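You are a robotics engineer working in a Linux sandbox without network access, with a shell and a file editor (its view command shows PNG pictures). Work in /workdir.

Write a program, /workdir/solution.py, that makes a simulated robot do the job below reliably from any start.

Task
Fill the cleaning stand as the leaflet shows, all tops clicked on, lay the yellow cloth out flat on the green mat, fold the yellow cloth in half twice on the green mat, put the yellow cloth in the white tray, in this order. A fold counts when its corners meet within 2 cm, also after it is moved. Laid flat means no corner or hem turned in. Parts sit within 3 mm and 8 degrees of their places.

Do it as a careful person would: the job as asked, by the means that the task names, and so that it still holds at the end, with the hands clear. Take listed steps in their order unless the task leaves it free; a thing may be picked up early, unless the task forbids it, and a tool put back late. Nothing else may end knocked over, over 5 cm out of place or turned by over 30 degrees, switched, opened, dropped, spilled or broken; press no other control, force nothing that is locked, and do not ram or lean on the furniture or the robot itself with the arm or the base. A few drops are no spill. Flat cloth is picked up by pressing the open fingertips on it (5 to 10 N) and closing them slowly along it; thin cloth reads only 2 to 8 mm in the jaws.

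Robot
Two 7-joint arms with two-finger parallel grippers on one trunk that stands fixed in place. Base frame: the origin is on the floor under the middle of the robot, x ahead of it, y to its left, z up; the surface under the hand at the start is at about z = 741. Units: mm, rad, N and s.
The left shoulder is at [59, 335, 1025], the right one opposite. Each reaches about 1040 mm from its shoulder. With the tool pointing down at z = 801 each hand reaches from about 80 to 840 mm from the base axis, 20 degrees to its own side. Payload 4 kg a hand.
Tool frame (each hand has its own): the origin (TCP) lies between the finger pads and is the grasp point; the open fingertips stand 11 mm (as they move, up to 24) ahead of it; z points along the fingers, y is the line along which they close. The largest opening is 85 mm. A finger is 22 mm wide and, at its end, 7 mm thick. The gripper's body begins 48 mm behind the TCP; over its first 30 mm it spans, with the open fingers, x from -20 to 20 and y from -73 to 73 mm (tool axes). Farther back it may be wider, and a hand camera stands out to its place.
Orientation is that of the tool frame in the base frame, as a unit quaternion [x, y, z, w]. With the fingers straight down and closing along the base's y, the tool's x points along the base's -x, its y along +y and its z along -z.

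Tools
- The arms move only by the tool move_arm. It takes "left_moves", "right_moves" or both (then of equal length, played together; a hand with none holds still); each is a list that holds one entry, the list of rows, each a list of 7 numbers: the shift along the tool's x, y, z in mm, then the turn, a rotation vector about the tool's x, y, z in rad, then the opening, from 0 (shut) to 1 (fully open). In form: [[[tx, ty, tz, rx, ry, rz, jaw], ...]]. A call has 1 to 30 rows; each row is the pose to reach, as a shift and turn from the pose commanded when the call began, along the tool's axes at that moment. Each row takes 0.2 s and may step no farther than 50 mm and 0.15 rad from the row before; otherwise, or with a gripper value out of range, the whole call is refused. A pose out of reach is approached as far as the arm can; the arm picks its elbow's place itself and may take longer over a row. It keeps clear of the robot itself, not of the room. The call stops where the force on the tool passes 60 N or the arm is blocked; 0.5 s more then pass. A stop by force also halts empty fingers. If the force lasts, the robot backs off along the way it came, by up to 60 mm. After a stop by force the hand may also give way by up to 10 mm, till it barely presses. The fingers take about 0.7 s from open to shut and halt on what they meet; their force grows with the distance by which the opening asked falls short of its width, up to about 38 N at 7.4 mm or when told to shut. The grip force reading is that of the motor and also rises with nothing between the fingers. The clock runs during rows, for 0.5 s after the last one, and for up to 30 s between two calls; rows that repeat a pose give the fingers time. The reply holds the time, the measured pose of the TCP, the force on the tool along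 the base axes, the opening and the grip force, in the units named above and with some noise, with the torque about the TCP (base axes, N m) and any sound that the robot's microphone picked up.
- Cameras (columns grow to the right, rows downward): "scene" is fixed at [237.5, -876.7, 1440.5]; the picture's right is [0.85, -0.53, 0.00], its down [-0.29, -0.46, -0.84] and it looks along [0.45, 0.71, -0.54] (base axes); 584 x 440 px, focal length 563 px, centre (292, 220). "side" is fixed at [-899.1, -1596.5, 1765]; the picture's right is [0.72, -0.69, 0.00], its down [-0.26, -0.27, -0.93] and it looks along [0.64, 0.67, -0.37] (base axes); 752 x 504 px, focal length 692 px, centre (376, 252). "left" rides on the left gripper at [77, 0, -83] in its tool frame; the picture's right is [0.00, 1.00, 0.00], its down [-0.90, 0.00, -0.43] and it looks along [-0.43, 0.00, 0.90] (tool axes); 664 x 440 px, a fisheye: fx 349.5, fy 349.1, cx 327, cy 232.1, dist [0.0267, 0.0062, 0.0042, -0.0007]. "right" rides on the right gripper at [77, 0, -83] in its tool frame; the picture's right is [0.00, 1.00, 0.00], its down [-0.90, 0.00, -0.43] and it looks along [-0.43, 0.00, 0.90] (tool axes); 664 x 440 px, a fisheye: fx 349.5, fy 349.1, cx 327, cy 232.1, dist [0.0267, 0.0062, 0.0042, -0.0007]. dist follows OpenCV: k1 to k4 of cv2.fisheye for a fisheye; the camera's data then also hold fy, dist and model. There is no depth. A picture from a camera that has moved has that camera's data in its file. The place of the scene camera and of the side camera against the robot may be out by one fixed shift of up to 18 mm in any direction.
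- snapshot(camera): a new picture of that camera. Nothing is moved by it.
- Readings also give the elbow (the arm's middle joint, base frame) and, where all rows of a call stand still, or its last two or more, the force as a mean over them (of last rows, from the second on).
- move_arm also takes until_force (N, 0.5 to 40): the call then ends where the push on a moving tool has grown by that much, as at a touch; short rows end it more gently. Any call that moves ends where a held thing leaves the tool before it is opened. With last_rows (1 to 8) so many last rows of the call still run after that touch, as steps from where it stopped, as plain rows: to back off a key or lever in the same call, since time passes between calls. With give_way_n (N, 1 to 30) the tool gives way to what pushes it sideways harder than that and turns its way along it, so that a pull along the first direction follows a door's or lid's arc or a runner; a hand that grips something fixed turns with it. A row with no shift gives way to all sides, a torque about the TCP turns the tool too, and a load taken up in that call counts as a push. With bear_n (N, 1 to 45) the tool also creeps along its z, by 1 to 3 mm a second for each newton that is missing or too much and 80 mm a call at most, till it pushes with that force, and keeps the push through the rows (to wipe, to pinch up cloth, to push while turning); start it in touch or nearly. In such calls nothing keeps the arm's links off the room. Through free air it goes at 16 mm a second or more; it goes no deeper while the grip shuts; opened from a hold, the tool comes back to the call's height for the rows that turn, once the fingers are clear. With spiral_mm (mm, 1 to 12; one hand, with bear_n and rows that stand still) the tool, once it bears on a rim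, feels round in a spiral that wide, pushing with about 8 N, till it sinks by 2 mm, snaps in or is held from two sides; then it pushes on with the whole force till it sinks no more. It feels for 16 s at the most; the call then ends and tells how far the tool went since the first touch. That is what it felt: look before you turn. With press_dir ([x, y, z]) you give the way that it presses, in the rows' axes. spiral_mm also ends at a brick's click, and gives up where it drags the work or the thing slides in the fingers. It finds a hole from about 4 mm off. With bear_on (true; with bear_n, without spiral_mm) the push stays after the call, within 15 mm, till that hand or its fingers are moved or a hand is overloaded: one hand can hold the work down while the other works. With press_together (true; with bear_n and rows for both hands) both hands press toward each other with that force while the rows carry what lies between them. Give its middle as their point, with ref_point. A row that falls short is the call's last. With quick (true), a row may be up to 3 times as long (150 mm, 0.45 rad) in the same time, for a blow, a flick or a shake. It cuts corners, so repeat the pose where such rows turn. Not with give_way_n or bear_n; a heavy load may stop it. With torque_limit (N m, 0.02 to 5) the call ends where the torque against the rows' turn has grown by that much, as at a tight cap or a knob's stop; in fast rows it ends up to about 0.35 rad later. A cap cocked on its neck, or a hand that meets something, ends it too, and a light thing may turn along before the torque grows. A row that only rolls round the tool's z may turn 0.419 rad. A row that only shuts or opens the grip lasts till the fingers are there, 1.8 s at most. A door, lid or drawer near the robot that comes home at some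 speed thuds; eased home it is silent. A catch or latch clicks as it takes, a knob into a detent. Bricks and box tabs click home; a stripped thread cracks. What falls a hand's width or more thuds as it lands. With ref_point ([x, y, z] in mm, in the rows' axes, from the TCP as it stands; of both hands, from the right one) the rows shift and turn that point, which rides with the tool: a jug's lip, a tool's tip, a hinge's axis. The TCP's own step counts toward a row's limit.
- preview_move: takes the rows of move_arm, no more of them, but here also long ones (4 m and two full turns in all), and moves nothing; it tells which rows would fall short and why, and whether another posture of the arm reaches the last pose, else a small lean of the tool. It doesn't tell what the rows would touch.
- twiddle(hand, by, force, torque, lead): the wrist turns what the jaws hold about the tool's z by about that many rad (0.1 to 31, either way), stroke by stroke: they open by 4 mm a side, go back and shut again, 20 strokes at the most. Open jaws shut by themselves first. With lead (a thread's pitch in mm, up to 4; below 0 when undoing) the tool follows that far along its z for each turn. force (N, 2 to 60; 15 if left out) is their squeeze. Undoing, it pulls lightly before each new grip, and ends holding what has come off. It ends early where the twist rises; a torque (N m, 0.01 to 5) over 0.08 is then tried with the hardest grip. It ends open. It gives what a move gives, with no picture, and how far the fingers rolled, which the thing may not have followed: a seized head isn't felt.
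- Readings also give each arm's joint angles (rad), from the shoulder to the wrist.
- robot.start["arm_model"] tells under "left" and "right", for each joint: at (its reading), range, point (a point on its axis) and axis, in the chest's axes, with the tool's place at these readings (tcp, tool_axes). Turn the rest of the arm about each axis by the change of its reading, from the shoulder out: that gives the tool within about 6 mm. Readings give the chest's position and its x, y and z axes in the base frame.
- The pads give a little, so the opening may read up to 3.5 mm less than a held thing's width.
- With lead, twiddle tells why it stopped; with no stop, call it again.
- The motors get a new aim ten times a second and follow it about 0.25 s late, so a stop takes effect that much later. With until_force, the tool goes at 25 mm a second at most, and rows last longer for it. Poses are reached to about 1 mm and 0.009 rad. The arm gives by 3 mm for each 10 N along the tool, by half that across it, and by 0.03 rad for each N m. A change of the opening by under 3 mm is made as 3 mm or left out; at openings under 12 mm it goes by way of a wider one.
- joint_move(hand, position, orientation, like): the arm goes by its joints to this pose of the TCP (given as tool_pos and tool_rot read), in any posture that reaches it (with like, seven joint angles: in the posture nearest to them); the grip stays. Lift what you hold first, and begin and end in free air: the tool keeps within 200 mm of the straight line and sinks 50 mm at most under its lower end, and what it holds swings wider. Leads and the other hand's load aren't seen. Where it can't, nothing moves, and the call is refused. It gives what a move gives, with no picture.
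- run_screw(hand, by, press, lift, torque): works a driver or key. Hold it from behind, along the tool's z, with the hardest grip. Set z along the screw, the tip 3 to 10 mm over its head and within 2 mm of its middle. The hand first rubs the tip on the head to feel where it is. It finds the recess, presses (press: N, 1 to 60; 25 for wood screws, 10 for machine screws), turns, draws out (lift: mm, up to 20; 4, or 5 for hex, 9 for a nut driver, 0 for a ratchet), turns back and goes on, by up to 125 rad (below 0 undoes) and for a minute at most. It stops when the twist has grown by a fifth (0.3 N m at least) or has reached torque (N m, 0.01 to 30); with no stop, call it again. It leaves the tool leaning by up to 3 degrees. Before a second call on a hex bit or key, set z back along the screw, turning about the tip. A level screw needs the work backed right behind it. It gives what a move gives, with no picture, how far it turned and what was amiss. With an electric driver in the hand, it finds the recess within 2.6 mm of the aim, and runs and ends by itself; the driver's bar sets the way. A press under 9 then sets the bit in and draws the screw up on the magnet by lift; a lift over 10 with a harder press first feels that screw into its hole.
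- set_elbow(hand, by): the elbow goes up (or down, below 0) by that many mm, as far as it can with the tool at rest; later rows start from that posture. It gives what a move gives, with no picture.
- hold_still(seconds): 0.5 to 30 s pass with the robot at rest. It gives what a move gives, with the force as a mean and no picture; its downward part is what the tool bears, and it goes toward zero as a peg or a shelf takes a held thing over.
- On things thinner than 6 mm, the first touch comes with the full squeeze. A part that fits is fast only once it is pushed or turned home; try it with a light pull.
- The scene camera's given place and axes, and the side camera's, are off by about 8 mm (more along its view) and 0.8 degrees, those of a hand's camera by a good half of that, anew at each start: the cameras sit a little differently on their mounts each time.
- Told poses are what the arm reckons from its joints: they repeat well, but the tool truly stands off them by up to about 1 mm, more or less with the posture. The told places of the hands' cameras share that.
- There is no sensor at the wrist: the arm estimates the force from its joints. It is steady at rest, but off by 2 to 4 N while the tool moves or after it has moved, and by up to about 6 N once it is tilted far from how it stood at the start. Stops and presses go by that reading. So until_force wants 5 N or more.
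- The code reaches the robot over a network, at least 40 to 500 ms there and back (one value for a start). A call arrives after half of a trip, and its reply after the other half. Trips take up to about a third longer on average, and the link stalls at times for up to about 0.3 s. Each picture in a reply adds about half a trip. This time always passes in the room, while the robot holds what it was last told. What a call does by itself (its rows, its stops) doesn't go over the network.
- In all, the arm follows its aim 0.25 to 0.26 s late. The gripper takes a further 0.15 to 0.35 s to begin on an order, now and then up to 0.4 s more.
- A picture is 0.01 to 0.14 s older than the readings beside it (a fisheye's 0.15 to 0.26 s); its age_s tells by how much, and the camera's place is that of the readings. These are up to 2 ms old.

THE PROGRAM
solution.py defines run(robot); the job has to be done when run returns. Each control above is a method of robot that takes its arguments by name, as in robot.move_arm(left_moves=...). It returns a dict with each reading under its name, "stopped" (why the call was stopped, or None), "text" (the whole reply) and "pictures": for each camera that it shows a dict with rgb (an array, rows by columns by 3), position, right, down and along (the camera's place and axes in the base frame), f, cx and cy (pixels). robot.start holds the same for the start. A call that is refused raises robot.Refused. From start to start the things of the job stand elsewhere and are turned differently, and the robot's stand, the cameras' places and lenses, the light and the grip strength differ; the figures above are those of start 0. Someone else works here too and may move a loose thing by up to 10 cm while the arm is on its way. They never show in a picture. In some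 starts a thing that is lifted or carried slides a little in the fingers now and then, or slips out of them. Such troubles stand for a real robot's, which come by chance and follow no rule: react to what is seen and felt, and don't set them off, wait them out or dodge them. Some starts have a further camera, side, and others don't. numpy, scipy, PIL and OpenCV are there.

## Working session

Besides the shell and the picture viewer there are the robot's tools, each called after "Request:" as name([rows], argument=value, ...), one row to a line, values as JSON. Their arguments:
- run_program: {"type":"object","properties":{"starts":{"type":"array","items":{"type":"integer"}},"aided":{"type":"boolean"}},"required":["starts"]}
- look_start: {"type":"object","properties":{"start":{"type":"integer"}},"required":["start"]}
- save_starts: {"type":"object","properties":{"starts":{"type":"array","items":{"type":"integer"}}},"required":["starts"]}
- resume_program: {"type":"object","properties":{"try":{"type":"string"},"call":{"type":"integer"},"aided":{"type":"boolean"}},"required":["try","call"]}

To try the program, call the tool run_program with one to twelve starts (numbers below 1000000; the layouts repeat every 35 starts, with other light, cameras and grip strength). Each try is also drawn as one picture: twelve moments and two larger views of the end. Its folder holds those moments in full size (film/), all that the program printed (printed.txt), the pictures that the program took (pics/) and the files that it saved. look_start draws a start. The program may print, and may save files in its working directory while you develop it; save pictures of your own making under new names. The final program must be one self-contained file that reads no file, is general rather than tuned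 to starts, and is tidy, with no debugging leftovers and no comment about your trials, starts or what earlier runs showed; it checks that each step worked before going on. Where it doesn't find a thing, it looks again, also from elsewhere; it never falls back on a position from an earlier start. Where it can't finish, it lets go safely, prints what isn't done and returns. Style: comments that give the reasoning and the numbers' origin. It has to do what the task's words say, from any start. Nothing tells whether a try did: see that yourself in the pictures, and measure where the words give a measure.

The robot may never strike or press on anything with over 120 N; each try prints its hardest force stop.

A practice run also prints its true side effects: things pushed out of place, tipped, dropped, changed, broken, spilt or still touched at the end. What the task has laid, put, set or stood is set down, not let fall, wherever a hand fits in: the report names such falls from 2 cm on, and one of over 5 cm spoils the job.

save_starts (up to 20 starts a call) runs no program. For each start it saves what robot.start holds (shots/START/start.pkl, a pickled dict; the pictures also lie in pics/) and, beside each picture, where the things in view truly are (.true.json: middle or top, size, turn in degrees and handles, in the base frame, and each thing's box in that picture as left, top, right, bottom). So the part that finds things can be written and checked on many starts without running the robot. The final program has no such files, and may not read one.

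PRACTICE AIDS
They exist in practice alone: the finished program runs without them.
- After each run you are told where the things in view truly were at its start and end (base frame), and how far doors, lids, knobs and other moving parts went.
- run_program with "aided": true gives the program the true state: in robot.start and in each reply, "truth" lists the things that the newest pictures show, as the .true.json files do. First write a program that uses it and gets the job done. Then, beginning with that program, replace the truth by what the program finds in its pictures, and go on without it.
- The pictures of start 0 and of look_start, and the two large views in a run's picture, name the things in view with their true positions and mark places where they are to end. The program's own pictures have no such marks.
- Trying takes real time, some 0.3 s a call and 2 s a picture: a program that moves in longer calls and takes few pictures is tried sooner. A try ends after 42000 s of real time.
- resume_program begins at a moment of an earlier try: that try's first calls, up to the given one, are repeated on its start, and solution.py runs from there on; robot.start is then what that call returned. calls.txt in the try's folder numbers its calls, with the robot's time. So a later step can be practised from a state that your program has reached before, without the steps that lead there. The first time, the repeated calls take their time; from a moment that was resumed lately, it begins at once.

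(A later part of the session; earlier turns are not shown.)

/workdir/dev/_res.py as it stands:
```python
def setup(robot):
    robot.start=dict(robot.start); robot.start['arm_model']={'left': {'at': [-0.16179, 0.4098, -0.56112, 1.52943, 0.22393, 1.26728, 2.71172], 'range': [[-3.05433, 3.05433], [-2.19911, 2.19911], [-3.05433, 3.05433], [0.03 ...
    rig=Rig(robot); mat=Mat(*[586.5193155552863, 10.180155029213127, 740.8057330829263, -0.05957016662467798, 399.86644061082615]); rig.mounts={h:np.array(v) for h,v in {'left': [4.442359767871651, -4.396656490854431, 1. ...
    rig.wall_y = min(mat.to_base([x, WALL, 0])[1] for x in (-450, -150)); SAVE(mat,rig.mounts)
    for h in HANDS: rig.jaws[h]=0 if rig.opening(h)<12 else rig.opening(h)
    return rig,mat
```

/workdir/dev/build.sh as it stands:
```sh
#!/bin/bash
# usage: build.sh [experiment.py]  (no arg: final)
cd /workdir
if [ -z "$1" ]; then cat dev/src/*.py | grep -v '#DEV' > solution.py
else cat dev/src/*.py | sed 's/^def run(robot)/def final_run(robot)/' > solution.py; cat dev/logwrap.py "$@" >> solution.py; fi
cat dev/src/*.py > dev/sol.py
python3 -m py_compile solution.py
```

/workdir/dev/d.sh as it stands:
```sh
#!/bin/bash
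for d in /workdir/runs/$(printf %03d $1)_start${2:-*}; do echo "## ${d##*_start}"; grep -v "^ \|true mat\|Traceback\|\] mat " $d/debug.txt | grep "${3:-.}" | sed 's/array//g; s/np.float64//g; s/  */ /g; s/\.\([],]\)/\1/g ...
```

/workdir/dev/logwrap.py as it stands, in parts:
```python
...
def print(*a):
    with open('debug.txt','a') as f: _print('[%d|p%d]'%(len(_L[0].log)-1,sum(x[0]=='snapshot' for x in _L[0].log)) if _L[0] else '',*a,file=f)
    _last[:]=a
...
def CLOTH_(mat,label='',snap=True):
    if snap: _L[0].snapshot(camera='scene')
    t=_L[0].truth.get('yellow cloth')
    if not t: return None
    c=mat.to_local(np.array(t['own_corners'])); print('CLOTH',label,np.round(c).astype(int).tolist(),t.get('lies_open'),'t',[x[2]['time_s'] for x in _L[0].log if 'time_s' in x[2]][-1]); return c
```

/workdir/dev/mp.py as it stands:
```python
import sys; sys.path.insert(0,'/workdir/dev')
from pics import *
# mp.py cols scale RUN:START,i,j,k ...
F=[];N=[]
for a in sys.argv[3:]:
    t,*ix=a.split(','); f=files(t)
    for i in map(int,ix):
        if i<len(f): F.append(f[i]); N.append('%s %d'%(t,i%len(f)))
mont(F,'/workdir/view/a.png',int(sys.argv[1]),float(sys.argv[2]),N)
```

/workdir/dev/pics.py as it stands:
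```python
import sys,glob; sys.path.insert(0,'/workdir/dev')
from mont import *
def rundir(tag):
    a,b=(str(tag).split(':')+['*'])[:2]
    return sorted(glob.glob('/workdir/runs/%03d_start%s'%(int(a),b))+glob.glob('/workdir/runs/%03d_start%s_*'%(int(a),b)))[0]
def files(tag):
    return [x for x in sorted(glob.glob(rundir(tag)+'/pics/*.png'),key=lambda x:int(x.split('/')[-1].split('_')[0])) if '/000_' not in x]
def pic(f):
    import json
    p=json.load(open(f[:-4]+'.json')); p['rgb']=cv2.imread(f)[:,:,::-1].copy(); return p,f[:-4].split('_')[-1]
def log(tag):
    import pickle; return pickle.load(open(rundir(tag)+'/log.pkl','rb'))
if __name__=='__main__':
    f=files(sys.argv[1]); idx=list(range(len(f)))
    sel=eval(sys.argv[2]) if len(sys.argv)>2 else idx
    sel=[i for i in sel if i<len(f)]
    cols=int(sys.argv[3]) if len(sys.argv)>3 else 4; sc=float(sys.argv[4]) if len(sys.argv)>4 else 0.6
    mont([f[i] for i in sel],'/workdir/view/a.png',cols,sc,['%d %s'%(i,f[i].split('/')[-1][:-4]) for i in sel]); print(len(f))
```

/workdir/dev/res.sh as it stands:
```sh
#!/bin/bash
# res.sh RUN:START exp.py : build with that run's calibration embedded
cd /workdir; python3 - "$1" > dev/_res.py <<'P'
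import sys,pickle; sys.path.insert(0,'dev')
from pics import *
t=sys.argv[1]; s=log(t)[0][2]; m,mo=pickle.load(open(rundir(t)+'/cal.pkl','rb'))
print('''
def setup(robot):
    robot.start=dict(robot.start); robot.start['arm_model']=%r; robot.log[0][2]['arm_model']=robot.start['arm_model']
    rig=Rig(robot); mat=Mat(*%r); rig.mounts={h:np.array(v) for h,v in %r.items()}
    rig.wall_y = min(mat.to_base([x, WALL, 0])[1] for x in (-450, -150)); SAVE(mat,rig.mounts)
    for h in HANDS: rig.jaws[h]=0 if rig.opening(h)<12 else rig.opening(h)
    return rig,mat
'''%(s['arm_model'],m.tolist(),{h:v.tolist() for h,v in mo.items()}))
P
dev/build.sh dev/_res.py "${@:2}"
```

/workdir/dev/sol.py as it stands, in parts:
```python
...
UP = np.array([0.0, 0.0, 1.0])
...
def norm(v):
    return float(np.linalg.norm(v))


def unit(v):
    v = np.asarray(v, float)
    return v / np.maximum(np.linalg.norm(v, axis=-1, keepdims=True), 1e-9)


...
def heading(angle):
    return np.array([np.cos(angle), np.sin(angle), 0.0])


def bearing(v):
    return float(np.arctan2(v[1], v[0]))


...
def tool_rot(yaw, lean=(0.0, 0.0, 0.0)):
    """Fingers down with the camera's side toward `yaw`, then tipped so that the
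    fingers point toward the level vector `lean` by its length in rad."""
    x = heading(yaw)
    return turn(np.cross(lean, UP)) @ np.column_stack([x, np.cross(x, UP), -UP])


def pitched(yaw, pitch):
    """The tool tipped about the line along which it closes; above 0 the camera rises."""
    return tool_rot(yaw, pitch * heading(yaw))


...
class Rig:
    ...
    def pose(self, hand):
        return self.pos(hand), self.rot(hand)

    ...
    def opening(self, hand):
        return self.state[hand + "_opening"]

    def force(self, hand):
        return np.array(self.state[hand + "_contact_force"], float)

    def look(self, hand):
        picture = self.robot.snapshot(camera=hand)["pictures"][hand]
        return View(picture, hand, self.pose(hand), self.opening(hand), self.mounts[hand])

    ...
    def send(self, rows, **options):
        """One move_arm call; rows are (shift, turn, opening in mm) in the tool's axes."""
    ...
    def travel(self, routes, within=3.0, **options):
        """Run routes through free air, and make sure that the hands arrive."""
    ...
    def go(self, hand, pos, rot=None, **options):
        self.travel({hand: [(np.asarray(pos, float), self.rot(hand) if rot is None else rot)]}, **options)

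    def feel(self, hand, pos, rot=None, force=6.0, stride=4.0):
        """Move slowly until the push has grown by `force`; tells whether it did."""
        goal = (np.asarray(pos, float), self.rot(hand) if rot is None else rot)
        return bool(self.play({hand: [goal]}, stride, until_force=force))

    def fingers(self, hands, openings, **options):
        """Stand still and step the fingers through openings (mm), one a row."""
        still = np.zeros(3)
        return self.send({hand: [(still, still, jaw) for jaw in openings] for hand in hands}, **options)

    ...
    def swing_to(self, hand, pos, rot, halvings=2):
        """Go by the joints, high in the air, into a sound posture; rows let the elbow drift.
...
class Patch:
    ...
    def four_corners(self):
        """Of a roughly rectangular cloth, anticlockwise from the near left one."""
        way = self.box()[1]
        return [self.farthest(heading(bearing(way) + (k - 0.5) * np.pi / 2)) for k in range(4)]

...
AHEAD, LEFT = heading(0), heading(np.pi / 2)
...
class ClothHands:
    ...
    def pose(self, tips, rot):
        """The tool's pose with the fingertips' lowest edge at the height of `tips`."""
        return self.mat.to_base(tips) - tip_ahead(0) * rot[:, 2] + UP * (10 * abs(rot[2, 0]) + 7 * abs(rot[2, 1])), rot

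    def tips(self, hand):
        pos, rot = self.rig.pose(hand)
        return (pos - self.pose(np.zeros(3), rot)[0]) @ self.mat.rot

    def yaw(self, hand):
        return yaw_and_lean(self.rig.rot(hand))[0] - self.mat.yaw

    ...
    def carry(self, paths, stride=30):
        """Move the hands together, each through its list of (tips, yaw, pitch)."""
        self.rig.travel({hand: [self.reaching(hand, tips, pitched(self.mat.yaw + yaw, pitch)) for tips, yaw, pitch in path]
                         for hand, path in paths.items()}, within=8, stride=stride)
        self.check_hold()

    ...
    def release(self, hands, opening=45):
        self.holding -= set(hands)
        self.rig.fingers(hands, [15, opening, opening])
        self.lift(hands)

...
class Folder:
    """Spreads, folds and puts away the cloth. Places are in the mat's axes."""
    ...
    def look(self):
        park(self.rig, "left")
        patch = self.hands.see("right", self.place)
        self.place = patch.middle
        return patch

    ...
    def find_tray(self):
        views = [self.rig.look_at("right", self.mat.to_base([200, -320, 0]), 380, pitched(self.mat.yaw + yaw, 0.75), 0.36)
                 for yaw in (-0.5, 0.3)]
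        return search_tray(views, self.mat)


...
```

View /workdir/view/a.png

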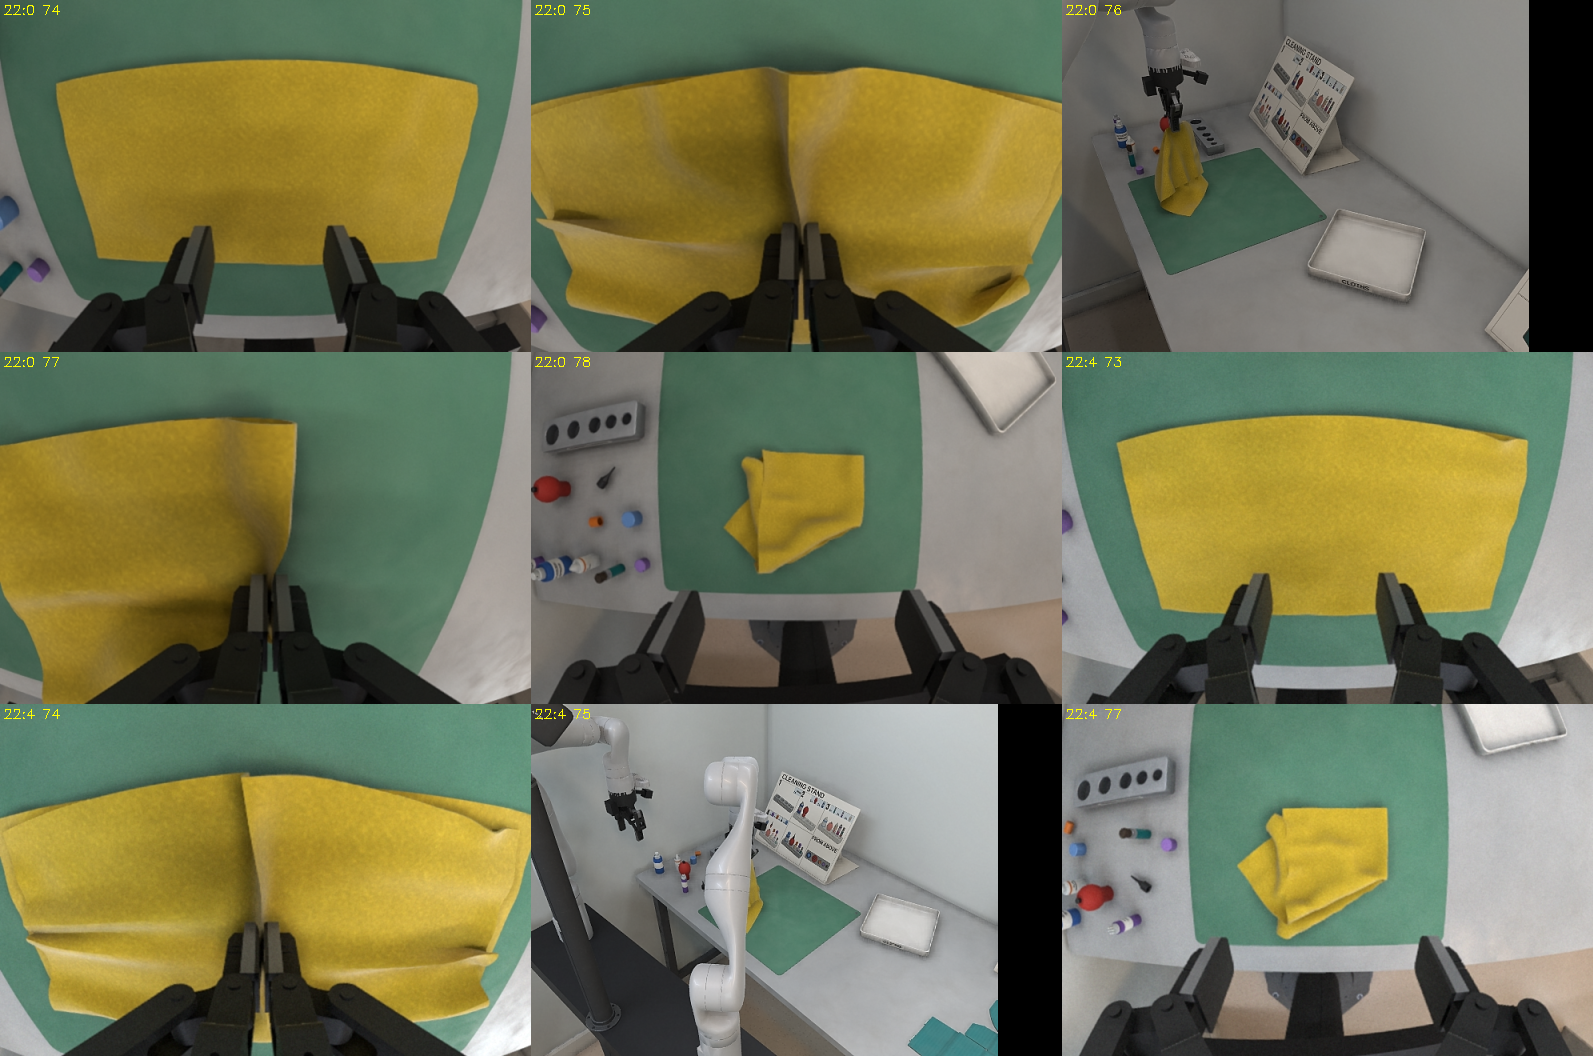

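```bash
cd /workdir; dev/d.sh 22 4 . 200 | tail -60
```

```text
[123|p35] patch True 0.73 box [238. 295] [295. 233. 290. 212] [0.4 0.5 1.8 0.4]
[123|p35] CLOTH [[40, -152, 3], [57, 130, 7], [-74, 169, 2], [-153, -113, 1]] 0.73 t 321.6
[123|p35] ===== 321.6
[129|p36] still 0.5362318840579711 345
[130|p37] still 1.971830985915493 426
[131|p37] felt right [-118.4 -110.03 -0.06] pitch 0.00
[132|p37] felt left [-47.11 146.35 -0.39] pitch 0.00
[133|p37] pinched ('right', 3.4, (3.0)) ('left', 3.0, (4.5))
[137|p39] abreast 132.08381972259008 [ 0.4 -1.8 0.8] [ 0.4 -0.2 -2.9]
[138|p40] CLOTH hang [[218, -148, 79], [242, 136, 80], [213, 133, 306], [195, -142, 300]] 0.1 t 366.4
[143|p42] unpinch (([-153, 127, -2]), ([ 2.3, -0.6, 4.7])) (([-152, -148, -2]), ([ 1.9, -3.3, 7.5])) None
[151|p45] patch False 0.90 box [294. 302] [281. 293. 293. 257] [0.7 1.1 0.5 0.5]
[151|p45] CLOTH [[110, -147, 2], [112, 141, 2], [-115, 137, 1], [-182, -145, 4]] 0.89 t 397.9
[154|p46] patch False 0.90 box [293. 305] [295. 295. 293. 255] [1.3 1. 0.5 0.6]
[154|p46] CLOTH [[110, -147, 2], [112, 141, 2], [-115, 137, 1], [-182, -145, 4]] 0.89 t 400.7
[157|p47] patch True 0.90 box [293. 305] [295. 294. 293. 255] [1.3 0.9 0.6 0.6]
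[157|p47] CLOTH [[110, -147, 2], [112, 141, 2], [-115, 137, 1], [-182, -145, 4]] 0.89 t 403.2
[157|p47] ===== 403.2
[163|p48] still 0.7685459940652819 337
[164|p49] still 1.0140056022408963 357
[165|p49] felt right [-111.2 -136.84 0.04] pitch 0.00
[166|p49] felt left [-108.42 127.33 0.94] pitch 0.00
[167|p49] pinched ('right', 2.7, (2.5)) ('left', 2.3, (3.5))
[171|p51] abreast 131.21843178529295 [ 0.1 0.2 -1.3] [ 0.7 -1.4 -1.5]
[172|p52] CLOTH hang [[-244, -164, 61], [-234, 126, 55], [-247, 132, 209], [-252, -162, 209]] 0.11 t 446.5
[180|p53] patch True 0.75 box [224. 301] [293. 221. 299. 223] [0.6 0.5 0.4 0.4]
[180|p53] CLOTH [[-175, -160, 1], [-178, 128, 5], [-26, 132, 3], [-26, -162, 13]] 0.77 t 469.3
[180|p53] ===== 469.3
[186|p54] still 0.46551724137931033 406
[187|p55] still 0.8698630136986302 438
[188|p55] felt right [-142.22 -147.66 -0.19] pitch 0.00
[189|p55] felt left [-146.83 118.01 -0.26] pitch 0.00
[190|p55] pinched ('right', 2.3, (2.7)) ('left', 2.3, (2.4))
[194|p57] abreast 131.95213002847663 [0.4 0.8 0.9] [-0.6 0.5 -2.3]
[195|p58] CLOTH hang [[208, -156, 297], [212, 131, 296], [201, 142, 70], [212, -152, 62]] 0.1 t 507.4
[200|p60] unpinch (([-154, 127, -3]), ([ 2.2, -0.9, 5.8])) (([-154, -146, -2]), ([ 1.5, -0.6, 3.3])) None
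[208|p63] patch False 0.97 box [295. 300] [280. 291. 296. 292] [0.2 0.3 0.6 0.4]
[208|p63] CLOTH [[-166, -157, 1], [-167, 135, 1], [125, 138, 1], [127, -156, 1]] 0.99 t 538.5
[211|p64] patch False 0.97 box [294. 303] [297. 292. 295. 293] [0.6 0.6 0.5 0.3]
[211|p64] CLOTH [[-166, -157, 1], [-167, 135, 1], [125, 138, 1], [127, -156, 1]] 0.99 t 541.2
[214|p65] patch True 0.97 box [294. 303] [297. 292. 295. 292] [0.7 0.6 0.5 0.4]
[214|p65] CLOTH [[-166, -157, 1], [-167, 135, 1], [125, 138, 1], [127, -156, 1]] 0.99 t 543.6
[214|p65] FLAT 543.6
[220|p66] still 1.1337448559670782 486
[221|p67] still 1.1588594704684319 491
[222|p67] felt right [ -19.23 -143.73 -0.31] pitch 0.00
[223|p67] felt left [-20.81 124.17 -0.46] pitch 0.00
[224|p67] pinched ('right', 2.3, (2.8)) ('left', 2.3, (2.6))
[228|p69] abreast 133.17653483257158 [-0.7 0.2 -0.8] [ 2.7 1. -1.6]
[229|p70] CLOTH hang [[85, -160, 44], [84, 137, 43], [96, 139, 47], [87, -157, 44]] 0.1 t 579.6
[239|p73] patch True 0.51 box [153. 301] [298. 148. 299. 149] [0.2 0.2 0.4 0.3]
[239|p73] CLOTH [[21, -159, 1], [22, 139, 1], [22, 139, 4], [22, -157, 3]] 0.52 t 603.3
[239|p73] FOLD1
[243|p74] still 2.7130325814536342 798
[244|p74] felt right [-47.75 -10.31 0.13] pitch 0.00
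[245|p74] pinched ('right', 1.9, (3.0))
[248|p76] CLOTH hang [[-148, -3, 1], [-56, 125, 1], [-25, 128, 32], [-14, 82, 36]] 0.18 t 625.3
[257|p78] patch True 0.33 box [170. 231] [177. 105. 236. 132] [2.1 1.9 0.4 0.3]
[257|p78] CLOTH [[-150, -3, 1], [-75, 119, 1], [3, 46, 22], [-3, 39, 7]] 0.33 t 640.3
[257|p78] FOLD2
```

```bash
cd /workdir
cat > dev/e9.py <<'E'

def edge_pinch(H, hand, edge, inward, yaw, depth, opening, roll, still, force=7):
    rig,mat=H.rig,H.mat
    rot=tool_rot(mat.yaw+yaw, roll*mat.rot@inward)
    mid=edge+inward*(depth-opening/2)
    pos,rot=H.pose(mid,rot); pos=pos+UP*opening/2*abs(np.sin(roll))
    rig.jaws[hand]=opening
    rig.swing_to(hand,pos+150*UP,rot); rig.go(hand,pos+20*UP,rot)
    rig.feel(hand,pos-12*UP,rot,stride=5); print('felt',hand,H.tips(hand),rig.state[hand+'_ft_torque'],rig.force(hand)); rig.look(hand)
    jaws=[opening,opening,*np.linspace(opening,0,15),0,0,0]
    r=rig.rot(hand)
    rig.send({hand:[((still*(opening-j)/2*mat.rot@inward)@r,np.zeros(3),j) for j in jaws]},bear_n=force)
    print('pinched',hand,rig.opening(hand),H.tips(hand)); rig.look(hand)
    rig.go(hand,rig.pos(hand)+50*UP+15*mat.rot@inward); rig.look(hand); print('lifted',rig.opening(hand)); CLOTH_(mat,snap=False)
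def main(robot):
    rig,mat=setup(robot); F=Folder(rig,mat); H=F.hands; F.place=np.array([-50,-10,0.])
    P=F.look(); nl,nr,fr,fl=(c.point for c in P.four_corners())
    edge_pinch(H,'right',fr-16*AHEAD,LEFT,0,42,54,0.04,1.0)
    edge_pinch(H,'left',fl-16*AHEAD,-LEFT,0,42,54,0.04,0.0)
E
dev/res.sh 22:0 dev/e9.py
```

```text
(no output)
```

Request:
resume_program(try="022_start0", call=263, aided=true)

```text
start 0: the program ran to its end; ended at 747 s after 25 calls; force stops 0; side effects: cl cloth is still touched; picture: runs/023_start0/film.png
truly, at the start (base frame, mm): screen spray bottle middle [447.0, 433.0, 783.0], turned -11.0 degrees; dust blower bulb middle [584.0, 410.0, 780.0], turned -148.0 degrees; glue remover bottle middle [454.0, 357.0, 773.0], turned -65.0 degrees; swab tube middle [455.0, 510.0, 776.0], turned -33.0 degrees; lens brush middle [438.0, 301.0, 774.0], turned -79.0 degrees; spray cap middle [518.0, 258.0, 752.0], turned 13.0 degrees; blower nozzle middle [590.0, 303.0, 747.0], turned -52.0 degrees; dropper cap middle [519.0, 337.0, 748.0], turned -89.0 degrees; swab cap middle [444.0, 252.0, 748.0], turned 75.0 degrees; yellow cloth middle [495.0, -374.0, 758.0], its own corners [[580.0, -338.0, 740.0], [553.0, -418.0, 740.0], [424.0, -395.0, 740.0], [416.0, -272.0, 740.0]], 29% lying open; green mat top [586.0, 11.0, 741.0], turned -93.0 degrees; tray top [771.0, -354.0, 743.0], turned -55.0 degrees; cleaning stand middle [675.0, 336.0, 754.0], turned -93.0 degrees
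truly, at the end (base frame, mm): screen spray bottle middle [447.0, 433.0, 783.0], turned -11.0 degrees; dust blower bulb middle [584.0, 410.0, 780.0], turned -148.0 degrees; glue remover bottle middle [454.0, 357.0, 773.0], turned -65.0 degrees; swab tube middle [455.0, 510.0, 776.0], turned -33.0 degrees; lens brush middle [438.0, 301.0, 774.0], turned -79.0 degrees; spray cap middle [518.0, 258.0, 752.0], turned 13.0 degrees; blower nozzle middle [590.0, 303.0, 747.0], turned -52.0 degrees; dropper cap middle [519.0, 337.0, 748.0], turned -89.0 degrees; swab cap middle [444.0, 252.0, 748.0], turned 75.0 degrees; yellow cloth middle [550.0, 9.0, 760.0], its own corners [[617.0, 118.0, 796.0], [604.0, -98.0, 799.0], [602.0, -97.0, 793.0], [608.0, 119.0, 793.0]], 41% lying open; green mat top [586.0, 11.0, 741.0], turned -93.0 degrees; tray top [771.0, -354.0, 743.0], turned -55.0 degrees; cleaning stand middle [675.0, 336.0, 754.0], turned -93.0 degrees; white tray middle [771.0, -354.0, 752.0], turned -55.0 degrees; leaflet middle [941.0, 187.0, 872.0], turned -97.0 degrees
truly, parts that move: teal mailer left inner wall turns from 90 (shut) to 0 (open) degrees: 0 at the start, 0 to 0 on the way, 0 at the end; teal mailer left wall top turns from 90 (shut) to 0 (open) degrees: 0 at the start, 0 to 0 on the way, 0 at the end; teal mailer left front ear turns from 90 (shut) to 0 (open) degrees: -0 at the start, -0 to -0 on the way, -0 at the end; teal mailer left outer wall turns from 90 (shut) to 0 (open) degrees: 0 at the start, 0 to 0 on the way, 0 at the end; teal mailer left back ear turns from 90 (shut) to 0 (open) degrees: 0 at the start, 0 to 0 on the way, 0 at the end
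real 178 s; CLOTH  [[24, 109, 55], [24, -107, 58], [22, -106, 52], [15, 110, 52]] 0.41 t 747.1
```

```bash
cd /workdir; dev/d.sh 23 0 . 200; ls runs/023_start0/pics | grep png | head -30; python3 dev/mp.py 3 0.8 23:0,-6,-5,-4,-3,-2,-1
```

```text
## 0
[5|p1] patch True 0.52 box [153. 304] [302. 150. 301. 152] [0.3 0.6 0.4 0.4]
[5|p1] CLOTH [[22, 138, 2], [22, -158, 2], [21, -159, 1], [20, 139, 1]] 0.52 t 703.5
[9|p1] felt right [ 7.9 -144.92 -2.21] [0.13, 0.3, -0.02] [ 1.8 -0.6 1.5]
[11|p2] pinched right 6.4 [ 9.96 -119.86 2.47]
[15|p4] lifted 4.4
[15|p4] CLOTH [[23, 137, 2], [24, -107, 58], [22, -106, 52], [20, 139, 1]] 0.47 t 720.0
[19|p4] felt left [ 8.06 125.14 -2.06] [0.08, 0.23, 0.09] [0.4 0.6 1.3]
[21|p5] pinched left 2.8 [ 9.13 123.24 2.73]
[25|p7] lifted 2.8
[25|p7] CLOTH [[24, 109, 55], [24, -107, 58], [22, -106, 52], [15, 110, 52]] 0.41 t 747.1
305_right.png
310_right.png
316_right.png
318_right.png
321_right.png
326_left.png
329_left.png
332_left.png
```

View /workdir/view/a.png

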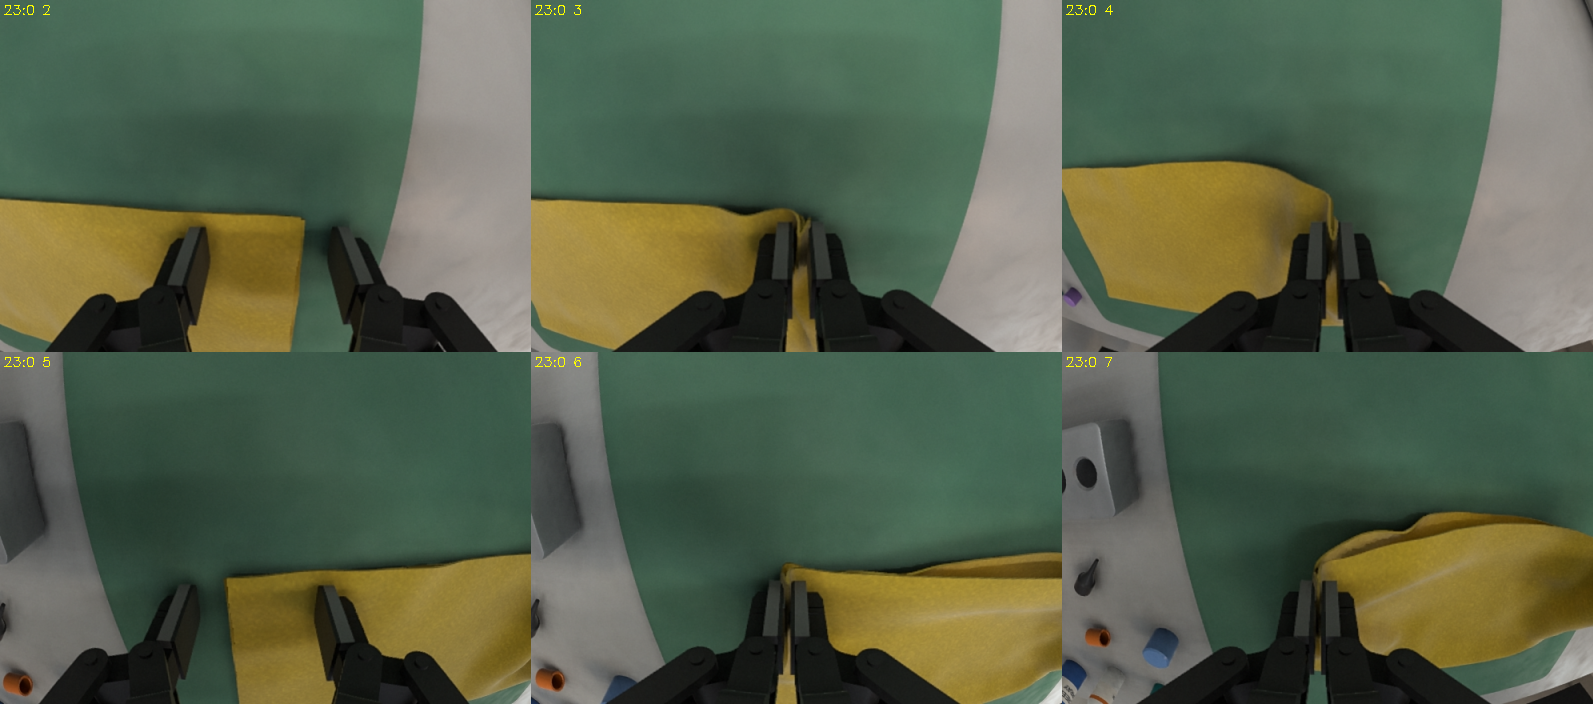

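```bash
cd /workdir
python3 - <<'E'
s=open('dev/e9.py').read()
s=s[:s.index("    rig.go(hand,rig.pos(hand)+50*UP")]
open('dev/e9base.py','w').write(s)
E
cat > dev/e9.py <<'E'
def main(robot):
    rig,mat=setup(robot); F=Folder(rig,mat); H=F.hands; F.place=np.array([-70,-10,0.])
    P=F.look(); nl,nr,fr,fl=(c.point for c in P.four_corners())
    a,b=(nr+fr)/2,(nl+fl)/2; way=unit(b-a); D=40
    edge_pinch(H,'right',a,way,bearing(way)-np.pi/2,D,52,0.04,1.0)
    mid=(a+b)/2; r=norm(b-a)/2-D
    def P_(t,roll): return H.pose(t,tool_rot(mat.yaw+bearing(way)-np.pi/2,roll*mat.rot@way))
    for angs in (np.linspace(0.2,1.57,6),np.linspace(1.8,2.5,4),np.linspace(2.7,3.05,3)):
        rig.travel({'right':[P_(mid-r*np.cos(t)*way+(6+0.85*r*np.sin(t))*UP,-0.6*max(0,t-1.0)/2.05) for t in angs]},stride=15)
        rig.look('right'); CLOTH_(mat)
    t=H.tips('right'); rig.fingers(['right'],[10,20,30,40,40,40]); rig.look('right'); CLOTH_(mat,snap=False)
    rig.go('right',rig.pos('right')+30*mat.rot@way,stride=8); rig.look('right'); CLOTH_(mat,snap=False)
    rig.go('right',rig.pos('right')+30*mat.rot@way+10*UP,stride=8); rig.look('right')
    rig.go('right',rig.pos('right')+150*UP)
    F.look()
E
dev/res.sh 22:0 dev/e9base.py dev/e9.py
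```

```text
(no output)
```

Request:
resume_program(try="022_start0", call=263, aided=true)

```text
start 0: the program ran to its end; ended at 727 s after 19 calls; force stops 0; side effects: cl cloth is still touched; picture: runs/024_start0/film.png
truly, at the start (base frame, mm): screen spray bottle middle [447.0, 433.0, 783.0], turned -11.0 degrees; dust blower bulb middle [584.0, 410.0, 780.0], turned -148.0 degrees; glue remover bottle middle [454.0, 357.0, 773.0], turned -65.0 degrees; swab tube middle [455.0, 510.0, 776.0], turned -33.0 degrees; lens brush middle [438.0, 301.0, 774.0], turned -79.0 degrees; spray cap middle [518.0, 258.0, 752.0], turned 13.0 degrees; blower nozzle middle [590.0, 303.0, 747.0], turned -52.0 degrees; dropper cap middle [519.0, 337.0, 748.0], turned -89.0 degrees; swab cap middle [444.0, 252.0, 748.0], turned 75.0 degrees; yellow cloth middle [495.0, -374.0, 758.0], its own corners [[580.0, -338.0, 740.0], [553.0, -418.0, 740.0], [424.0, -395.0, 740.0], [416.0, -272.0, 740.0]], 29% lying open; green mat top [586.0, 11.0, 741.0], turned -93.0 degrees; tray top [771.0, -354.0, 743.0], turned -55.0 degrees; cleaning stand middle [675.0, 336.0, 754.0], turned -93.0 degrees
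truly, at the end (base frame, mm): screen spray bottle middle [447.0, 433.0, 783.0], turned -11.0 degrees; dust blower bulb middle [584.0, 410.0, 780.0], turned -148.0 degrees; glue remover bottle middle [454.0, 357.0, 773.0], turned -65.0 degrees; swab tube middle [455.0, 510.0, 776.0], turned -33.0 degrees; lens brush middle [438.0, 301.0, 774.0], turned -79.0 degrees; spray cap middle [518.0, 258.0, 752.0], turned 13.0 degrees; blower nozzle middle [590.0, 303.0, 747.0], turned -52.0 degrees; dropper cap middle [519.0, 337.0, 748.0], turned -89.0 degrees; swab cap middle [444.0, 252.0, 748.0], turned 75.0 degrees; yellow cloth middle [542.0, 68.0, 762.0], its own corners [[617.0, 144.0, 743.0], [593.0, 50.0, 819.0], [591.0, 50.0, 818.0], [615.0, 148.0, 742.0]], 26% lying open; green mat top [586.0, 11.0, 741.0], turned -93.0 degrees; tray top [771.0, -354.0, 743.0], turned -55.0 degrees; cleaning stand middle [675.0, 336.0, 754.0], turned -93.0 degrees; leaflet middle [941.0, 187.0, 872.0], turned -97.0 degrees
  raise Trouble(f"a hand stays {miss:.0f} mm short of its aim")
<run_path>.Trouble: a hand stays 12 mm short of its aim

real 82 s;
```

```bash
cd /workdir; dev/d.sh 24 0 . 200;  python3 dev/mp.py 4 0.6 24:0,2,3,4,5,6,7,8,9,10,11,12
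```

```text
## 0
[5|p1] patch True 0.52 box [152. 303] [302. 149. 301. 150] [0.3 0.3 0.4 0.4]
[5|p1] CLOTH [[22, 138, 2], [22, -158, 2], [21, -159, 1], [20, 139, 1]] 0.52 t 703.7
[9|p1] felt right [ -51.13 -147.03 -2.05] [0.15, 0.19, 0.01] [ 0.4 -0.6 1.8]
[11|p2] pinched right 5.2 [ -49.66 -123.15 1.8 ]
[16|p5] CLOTH [[22, 135, 2], [0, -45, 98], [-2, -45, 96], [20, 139, 1]] 0.31 t 722.6
<run_path>.Trouble: a hand stays 12 mm short of its aim
```

View /workdir/view/a.png

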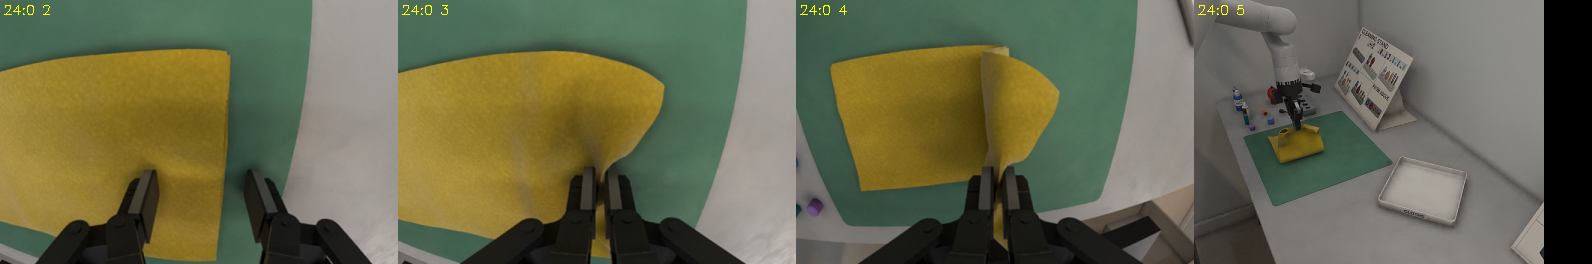

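```bash
cd /workdir; sed -i "s/'right'/'left'/g; s/    a,b=(nr/    park(rig,'right'); a,b=(nr/" dev/e9.py; dev/res.sh 22:0 dev/e9base.py dev/e9.py
```

```text
(no output)
```

Request:
resume_program(try="022_start0", call=263, aided=true)

```text
start 0: the program ran to its end; ended at 767 s after 36 calls; force stops 0; side effects: none; picture: runs/025_start0/film.png
truly, at the start (base frame, mm): screen spray bottle middle [447.0, 433.0, 783.0], turned -11.0 degrees; dust blower bulb middle [584.0, 410.0, 780.0], turned -148.0 degrees; glue remover bottle middle [454.0, 357.0, 773.0], turned -65.0 degrees; swab tube middle [455.0, 510.0, 776.0], turned -33.0 degrees; lens brush middle [438.0, 301.0, 774.0], turned -79.0 degrees; spray cap middle [518.0, 258.0, 752.0], turned 13.0 degrees; blower nozzle middle [590.0, 303.0, 747.0], turned -52.0 degrees; dropper cap middle [519.0, 337.0, 748.0], turned -89.0 degrees; swab cap middle [444.0, 252.0, 748.0], turned 75.0 degrees; yellow cloth middle [495.0, -374.0, 758.0], its own corners [[580.0, -338.0, 740.0], [553.0, -418.0, 740.0], [424.0, -395.0, 740.0], [416.0, -272.0, 740.0]], 29% lying open; green mat top [586.0, 11.0, 741.0], turned -93.0 degrees; tray top [771.0, -354.0, 743.0], turned -55.0 degrees; cleaning stand middle [675.0, 336.0, 754.0], turned -93.0 degrees
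truly, at the end (base frame, mm): screen spray bottle middle [447.0, 433.0, 783.0], turned -11.0 degrees; dust blower bulb middle [584.0, 410.0, 780.0], turned -148.0 degrees; glue remover bottle middle [454.0, 357.0, 773.0], turned -65.0 degrees; swab tube middle [455.0, 510.0, 776.0], turned -33.0 degrees; lens brush middle [438.0, 301.0, 774.0], turned -79.0 degrees; spray cap middle [518.0, 258.0, 752.0], turned 13.0 degrees; blower nozzle middle [590.0, 303.0, 747.0], turned -52.0 degrees; dropper cap middle [519.0, 337.0, 748.0], turned -89.0 degrees; swab cap middle [444.0, 252.0, 748.0], turned 75.0 degrees; yellow cloth middle [543.0, 82.0, 746.0], its own corners [[618.0, 144.0, 744.0], [612.0, 155.0, 749.0], [613.0, 144.0, 758.0], [616.0, 148.0, 742.0]], 27% lying open; green mat top [586.0, 11.0, 741.0], turned -93.0 degrees; tray top [771.0, -354.0, 743.0], turned -55.0 degrees
truly, parts that move: teal mailer left inner wall turns from 90 (shut) to 0 (open) degrees: 0 at the start, 0 to 0 on the way, 0 at the end; teal mailer left wall top turns from 90 (shut) to 0 (open) degrees: 0 at the start, 0 to 0 on the way, 0 at the end; teal mailer left front ear turns from 90 (shut) to 0 (open) degrees: -0 at the start, -0 to -0 on the way, -0 at the end; teal mailer left outer wall turns from 90 (shut) to 0 (open) degrees: 0 at the start, 0 to 0 on the way, 0 at the end
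real 98 s; CLOTH  [[23, 135, 3], [17, 146, 8], [18, 135, 17], [21, 139, 1]] 0.27 t 767.1
```

```bash
cd /workdir; dev/d.sh 25 0 . 200;  python3 dev/mp.py 4 0.6 25:0,2,3,4,5,6,7,8,9,10,11,12,13
```

```text
## 0
[5|p1] patch True 0.52 box [153. 303] [302. 149. 301. 150] [0.3 0.3 0.4 0.3]
[5|p1] CLOTH [[22, 138, 2], [22, -158, 2], [21, -159, 1], [20, 139, 1]] 0.52 t 703.7
[11|p1] felt left [ -52.02 -147.28 -1.95] [0.41, 0.29, 0.12] [ 0.5 -0.3 1.1]
[13|p2] pinched left 4.0 [ -51.14 -124.37 2.4 ]
[18|p5] CLOTH [[23, 135, 2], [8, -34, 91], [8, -33, 86], [20, 139, 1]] 0.31 t 734.2
[21|p7] CLOTH [[23, 135, 2], [4, 51, 60], [6, 50, 56], [20, 139, 1]] 0.27 t 737.4
[24|p9] CLOTH [[23, 135, 2], [12, 79, 21], [10, 75, 15], [20, 139, 1]] 0.26 t 740.1
[26|p10] CLOTH [[23, 135, 3], [18, 120, 33], [16, 101, 35], [20, 139, 1]] 0.26 t 743.3
[28|p11] CLOTH [[23, 135, 3], [17, 146, 8], [18, 135, 17], [21, 139, 1]] 0.27 t 745.4
[36|p13] patch True 0.26 box [154. 156] [152. 156. 154. 149] [0.6 0.4 0.5 0.9]
[36|p13] CLOTH [[23, 135, 3], [17, 146, 8], [18, 135, 17], [21, 139, 1]] 0.27 t 767.1
```

View /workdir/view/a.png

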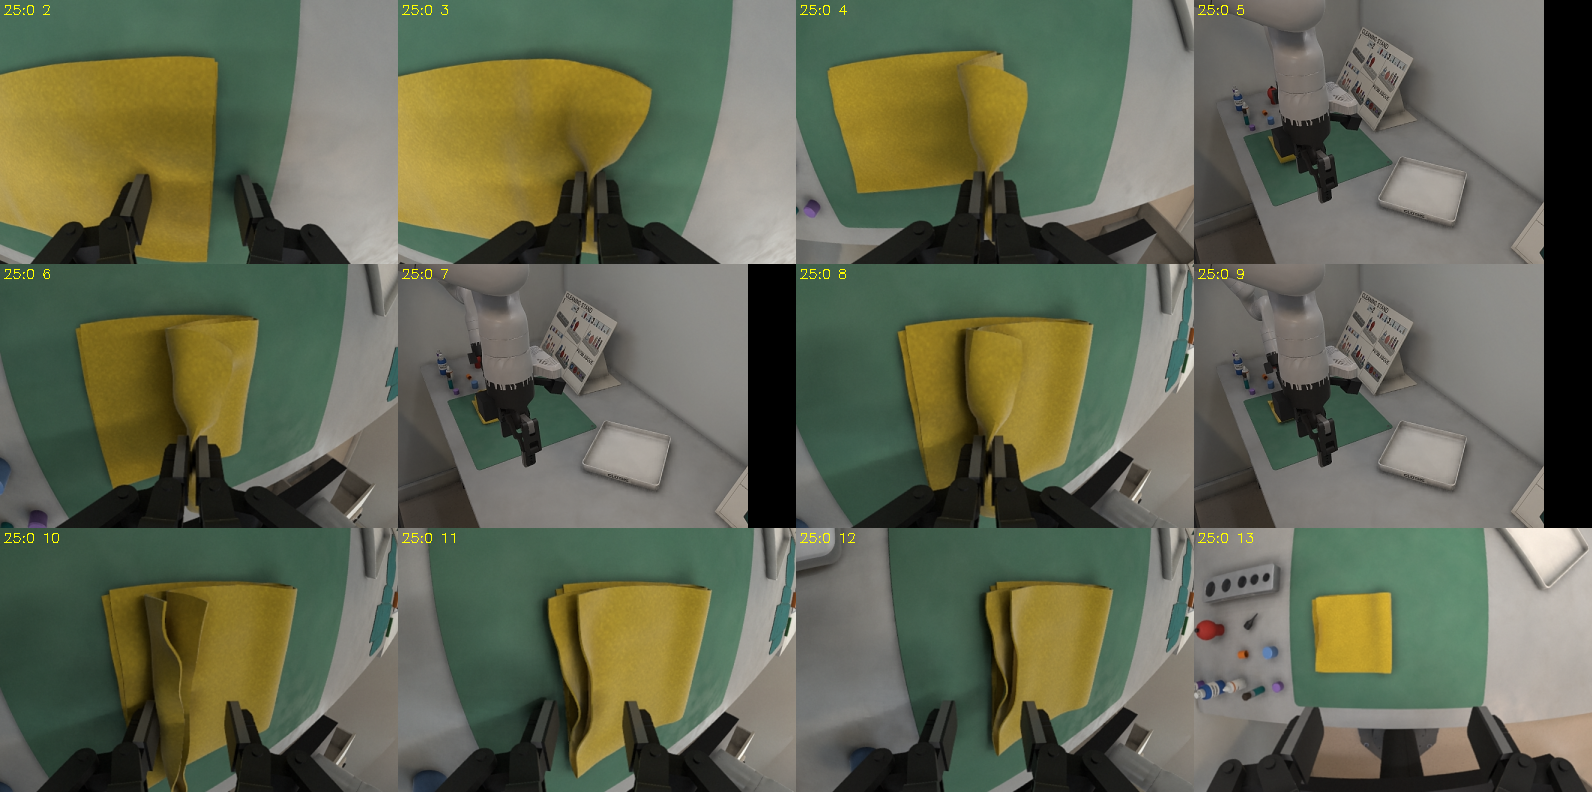

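```bash
cd /workdir
tail -3 runs/025_start0/calls.txt
cat > dev/e10.py <<'E'
def main(robot):
    rig,mat=setup(robot); F=Folder(rig,mat); H=F.hands; F.place=np.array([-70,60,0.])
    centre,tyaw=F.find_tray()
    P=F.look(); nl,nr,fr,fl=(c.point for c in P.four_corners())
    pos,rot=H.pose(fl+[-12,-16,0],pitched(mat.yaw,0)); rig.jaws['right']=0
    rig.swing_to('right',pos+120*UP,rot); rig.go('right',pos+30*UP,rot); rig.look('right'); rig.feel('right',pos-5*UP,rot); rig.look('right'); CLOTH_(mat,'pat',False)
    rig.go('right',pos+60*UP,rot); rig.look('right'); CLOTH_(mat,'patted',False)
    a,b=(nr+fr)/2,(nl+fl)/2; way=unit(b-a); D=34
    edge_pinch(H,'right',a,way,bearing(way)-np.pi/2,D,D+14,0.08,1.0)
    t=H.tips('right'); out=heading(tyaw-np.pi/2); hang=152-D
    H.carry({'right':[(t+[0,20,60],H.yaw('right'),0),(t+[0,60,hang+60],H.yaw('right'),0)]},stride=15); rig.look('right'); CLOTH_(mat,'hang')
    for run,z in ((-170,hang+30),(-150,hang+10),(-60,hang-15),(76-D,14)):
        H.carry({'right':[(centre+run*out+z*UP,tyaw,0)]},stride=20); rig.look('right'); CLOTH_(mat,'lay')
    H.release(['right']); rig.look('right'); CLOTH_(mat,'end')
E
dev/res.sh 22:0 dev/e9base.py dev/e10.py
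```

```text
297 766.3 s joint_move
298 767.1 s move_arm
299 767.3 s snapshot
```

Request:
resume_program(try="025_start0", call=299, aided=true)

```text
start 0: the program ran to its end; ended at 844 s after 45 calls; force stops 0; side effects: none; picture: runs/026_start0/film.png
truly, at the start (base frame, mm): screen spray bottle middle [447.0, 433.0, 783.0], turned -11.0 degrees; dust blower bulb middle [584.0, 410.0, 780.0], turned -148.0 degrees; glue remover bottle middle [454.0, 357.0, 773.0], turned -65.0 degrees; swab tube middle [455.0, 510.0, 776.0], turned -33.0 degrees; lens brush middle [438.0, 301.0, 774.0], turned -79.0 degrees; spray cap middle [518.0, 258.0, 752.0], turned 13.0 degrees; blower nozzle middle [590.0, 303.0, 747.0], turned -52.0 degrees; dropper cap middle [519.0, 337.0, 748.0], turned -89.0 degrees; swab cap middle [444.0, 252.0, 748.0], turned 75.0 degrees; yellow cloth middle [495.0, -374.0, 758.0], its own corners [[580.0, -338.0, 740.0], [553.0, -418.0, 740.0], [424.0, -395.0, 740.0], [416.0, -272.0, 740.0]], 29% lying open; green mat top [586.0, 11.0, 741.0], turned -93.0 degrees; tray top [771.0, -354.0, 743.0], turned -55.0 degrees; cleaning stand middle [675.0, 336.0, 754.0], turned -93.0 degrees
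truly, at the end (base frame, mm): screen spray bottle middle [447.0, 433.0, 783.0], turned -11.0 degrees; dust blower bulb middle [584.0, 410.0, 780.0], turned -148.0 degrees; glue remover bottle middle [454.0, 357.0, 773.0], turned -65.0 degrees; swab tube middle [455.0, 510.0, 776.0], turned -33.0 degrees; lens brush middle [438.0, 301.0, 774.0], turned -79.0 degrees; spray cap middle [518.0, 258.0, 752.0], turned 13.0 degrees; blower nozzle middle [590.0, 303.0, 747.0], turned -52.0 degrees; dropper cap middle [519.0, 337.0, 748.0], turned -89.0 degrees; swab cap middle [444.0, 252.0, 748.0], turned 75.0 degrees; yellow cloth middle [743.0, -328.0, 757.0], its own corners [[641.0, -240.0, 740.0], [658.0, -240.0, 770.0], [795.0, -267.0, 744.0], [748.0, -263.0, 746.0]], 30% lying open; green mat top [586.0, 11.0, 741.0], turned -93.0 degrees; tray top [771.0, -354.0, 743.0], turned -55.0 degrees; white tray middle [771.0, -354.0, 752.0], turned -55.0 degrees; teal mailer left lid wing middle [682.0, -703.0, 741.0], turned to 0.0 degrees (shut 90.0, open 0.0); teal mailer left back ear middle [581.0, -685.0, 741.0], turned to 0.0 degrees (shut 90.0, open 0.0); teal mailer left inner wall middle [487.0, -597.0, 741.0], turned to 0.0 degrees (shut 90.0, open 0.0)
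truly, parts that move: teal mailer left inner wall turns from 90 (shut) to 0 (open) degrees: 0 at the start, 0 to 0 on the way, 0 at the end; teal mailer left wall top turns from 90 (shut) to 0 (open) degrees: 0 at the start, 0 to 0 on the way, 0 at the end; teal mailer left front ear turns from 90 (shut) to 0 (open) degrees: -0 at the start, -0 to -0 on the way, -0 at the end; teal mailer left outer wall turns from 90 (shut) to 0 (open) degrees: 0 at the start, 0 to 0 on the way, 0 at the end; teal mailer left back ear turns from 90 (shut) to 0 (open) degrees: 0 at the start, 0 to 0 on the way, 0 at the end; teal mailer left lid wing turns from 90 (shut) to 0 (open) degrees: 0 at the start, 0 to 0 on the way, 0 at the end
real 153 s; CLOTH end [[69, -246, -1], [86, -245, 29], [225, -264, 3], [177, -263, 5]] 0.3 t 843.0
```

```bash
cd /workdir; dev/d.sh 26 0 . 200;  python3 dev/mp.py 4 0.6 26:0,-16,-15,-14,-13,-12,-11,-10,-8,-6,-4,-3,-2,-1
```

```text
## 0
[6|p2] tray (np.float32(0.9653599), ([ 204.5, -354. , 0. ]), (0.674601836602553)) [ 769.64 -355.38 740.67] 35.239772940553856
[11|p3] patch True 0.26 box [154. 156] [152. 155. 156. 150] [0.7 0.4 0.5 0.9]
[11|p3] CLOTH [[23, 135, 3], [17, 146, 8], [18, 135, 17], [21, 139, 1]] 0.27 t 794.6
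[17|p5] CLOTH pat [[23, 135, 2], [17, 146, 2], [19, 136, 3], [21, 139, 1]] 0.27 t 804.7
[19|p6] CLOTH patted [[23, 135, 2], [17, 146, 6], [19, 136, 7], [21, 139, 1]] 0.27 t 806.4
[23|p6] felt right [-48.7 2.32 -0.38] [0.16, 0.18, 0.02] [ 0.8 -0.2 2.7]
[25|p7] pinched right 10.0 [-47.85 24.86 2.33]
[29|p10] CLOTH hang [[-13, 90, 1], [-4, 98, 6], [-19, 122, 58], [-7, 46, 34]] 0.12 t 824.4
[32|p12] CLOTH lay [[33, -116, 1], [23, -111, 5], [112, -159, 36], [129, -199, 3]] 0.13 t 829.6
[35|p14] CLOTH lay [[33, -117, 1], [24, -112, 9], [124, -172, 16], [130, -201, -1]] 0.15 t 831.6
[38|p16] CLOTH lay [[42, -166, 1], [40, -168, 14], [181, -216, 11], [152, -221, -1]] 0.21 t 834.3
[41|p18] CLOTH lay [[70, -245, -1], [81, -247, 25], [223, -263, 3], [176, -263, 5]] 0.27 t 837.2
[45|p20] CLOTH end [[69, -246, -1], [86, -245, 29], [225, -264, 3], [177, -263, 5]] 0.3 t 843.0
```

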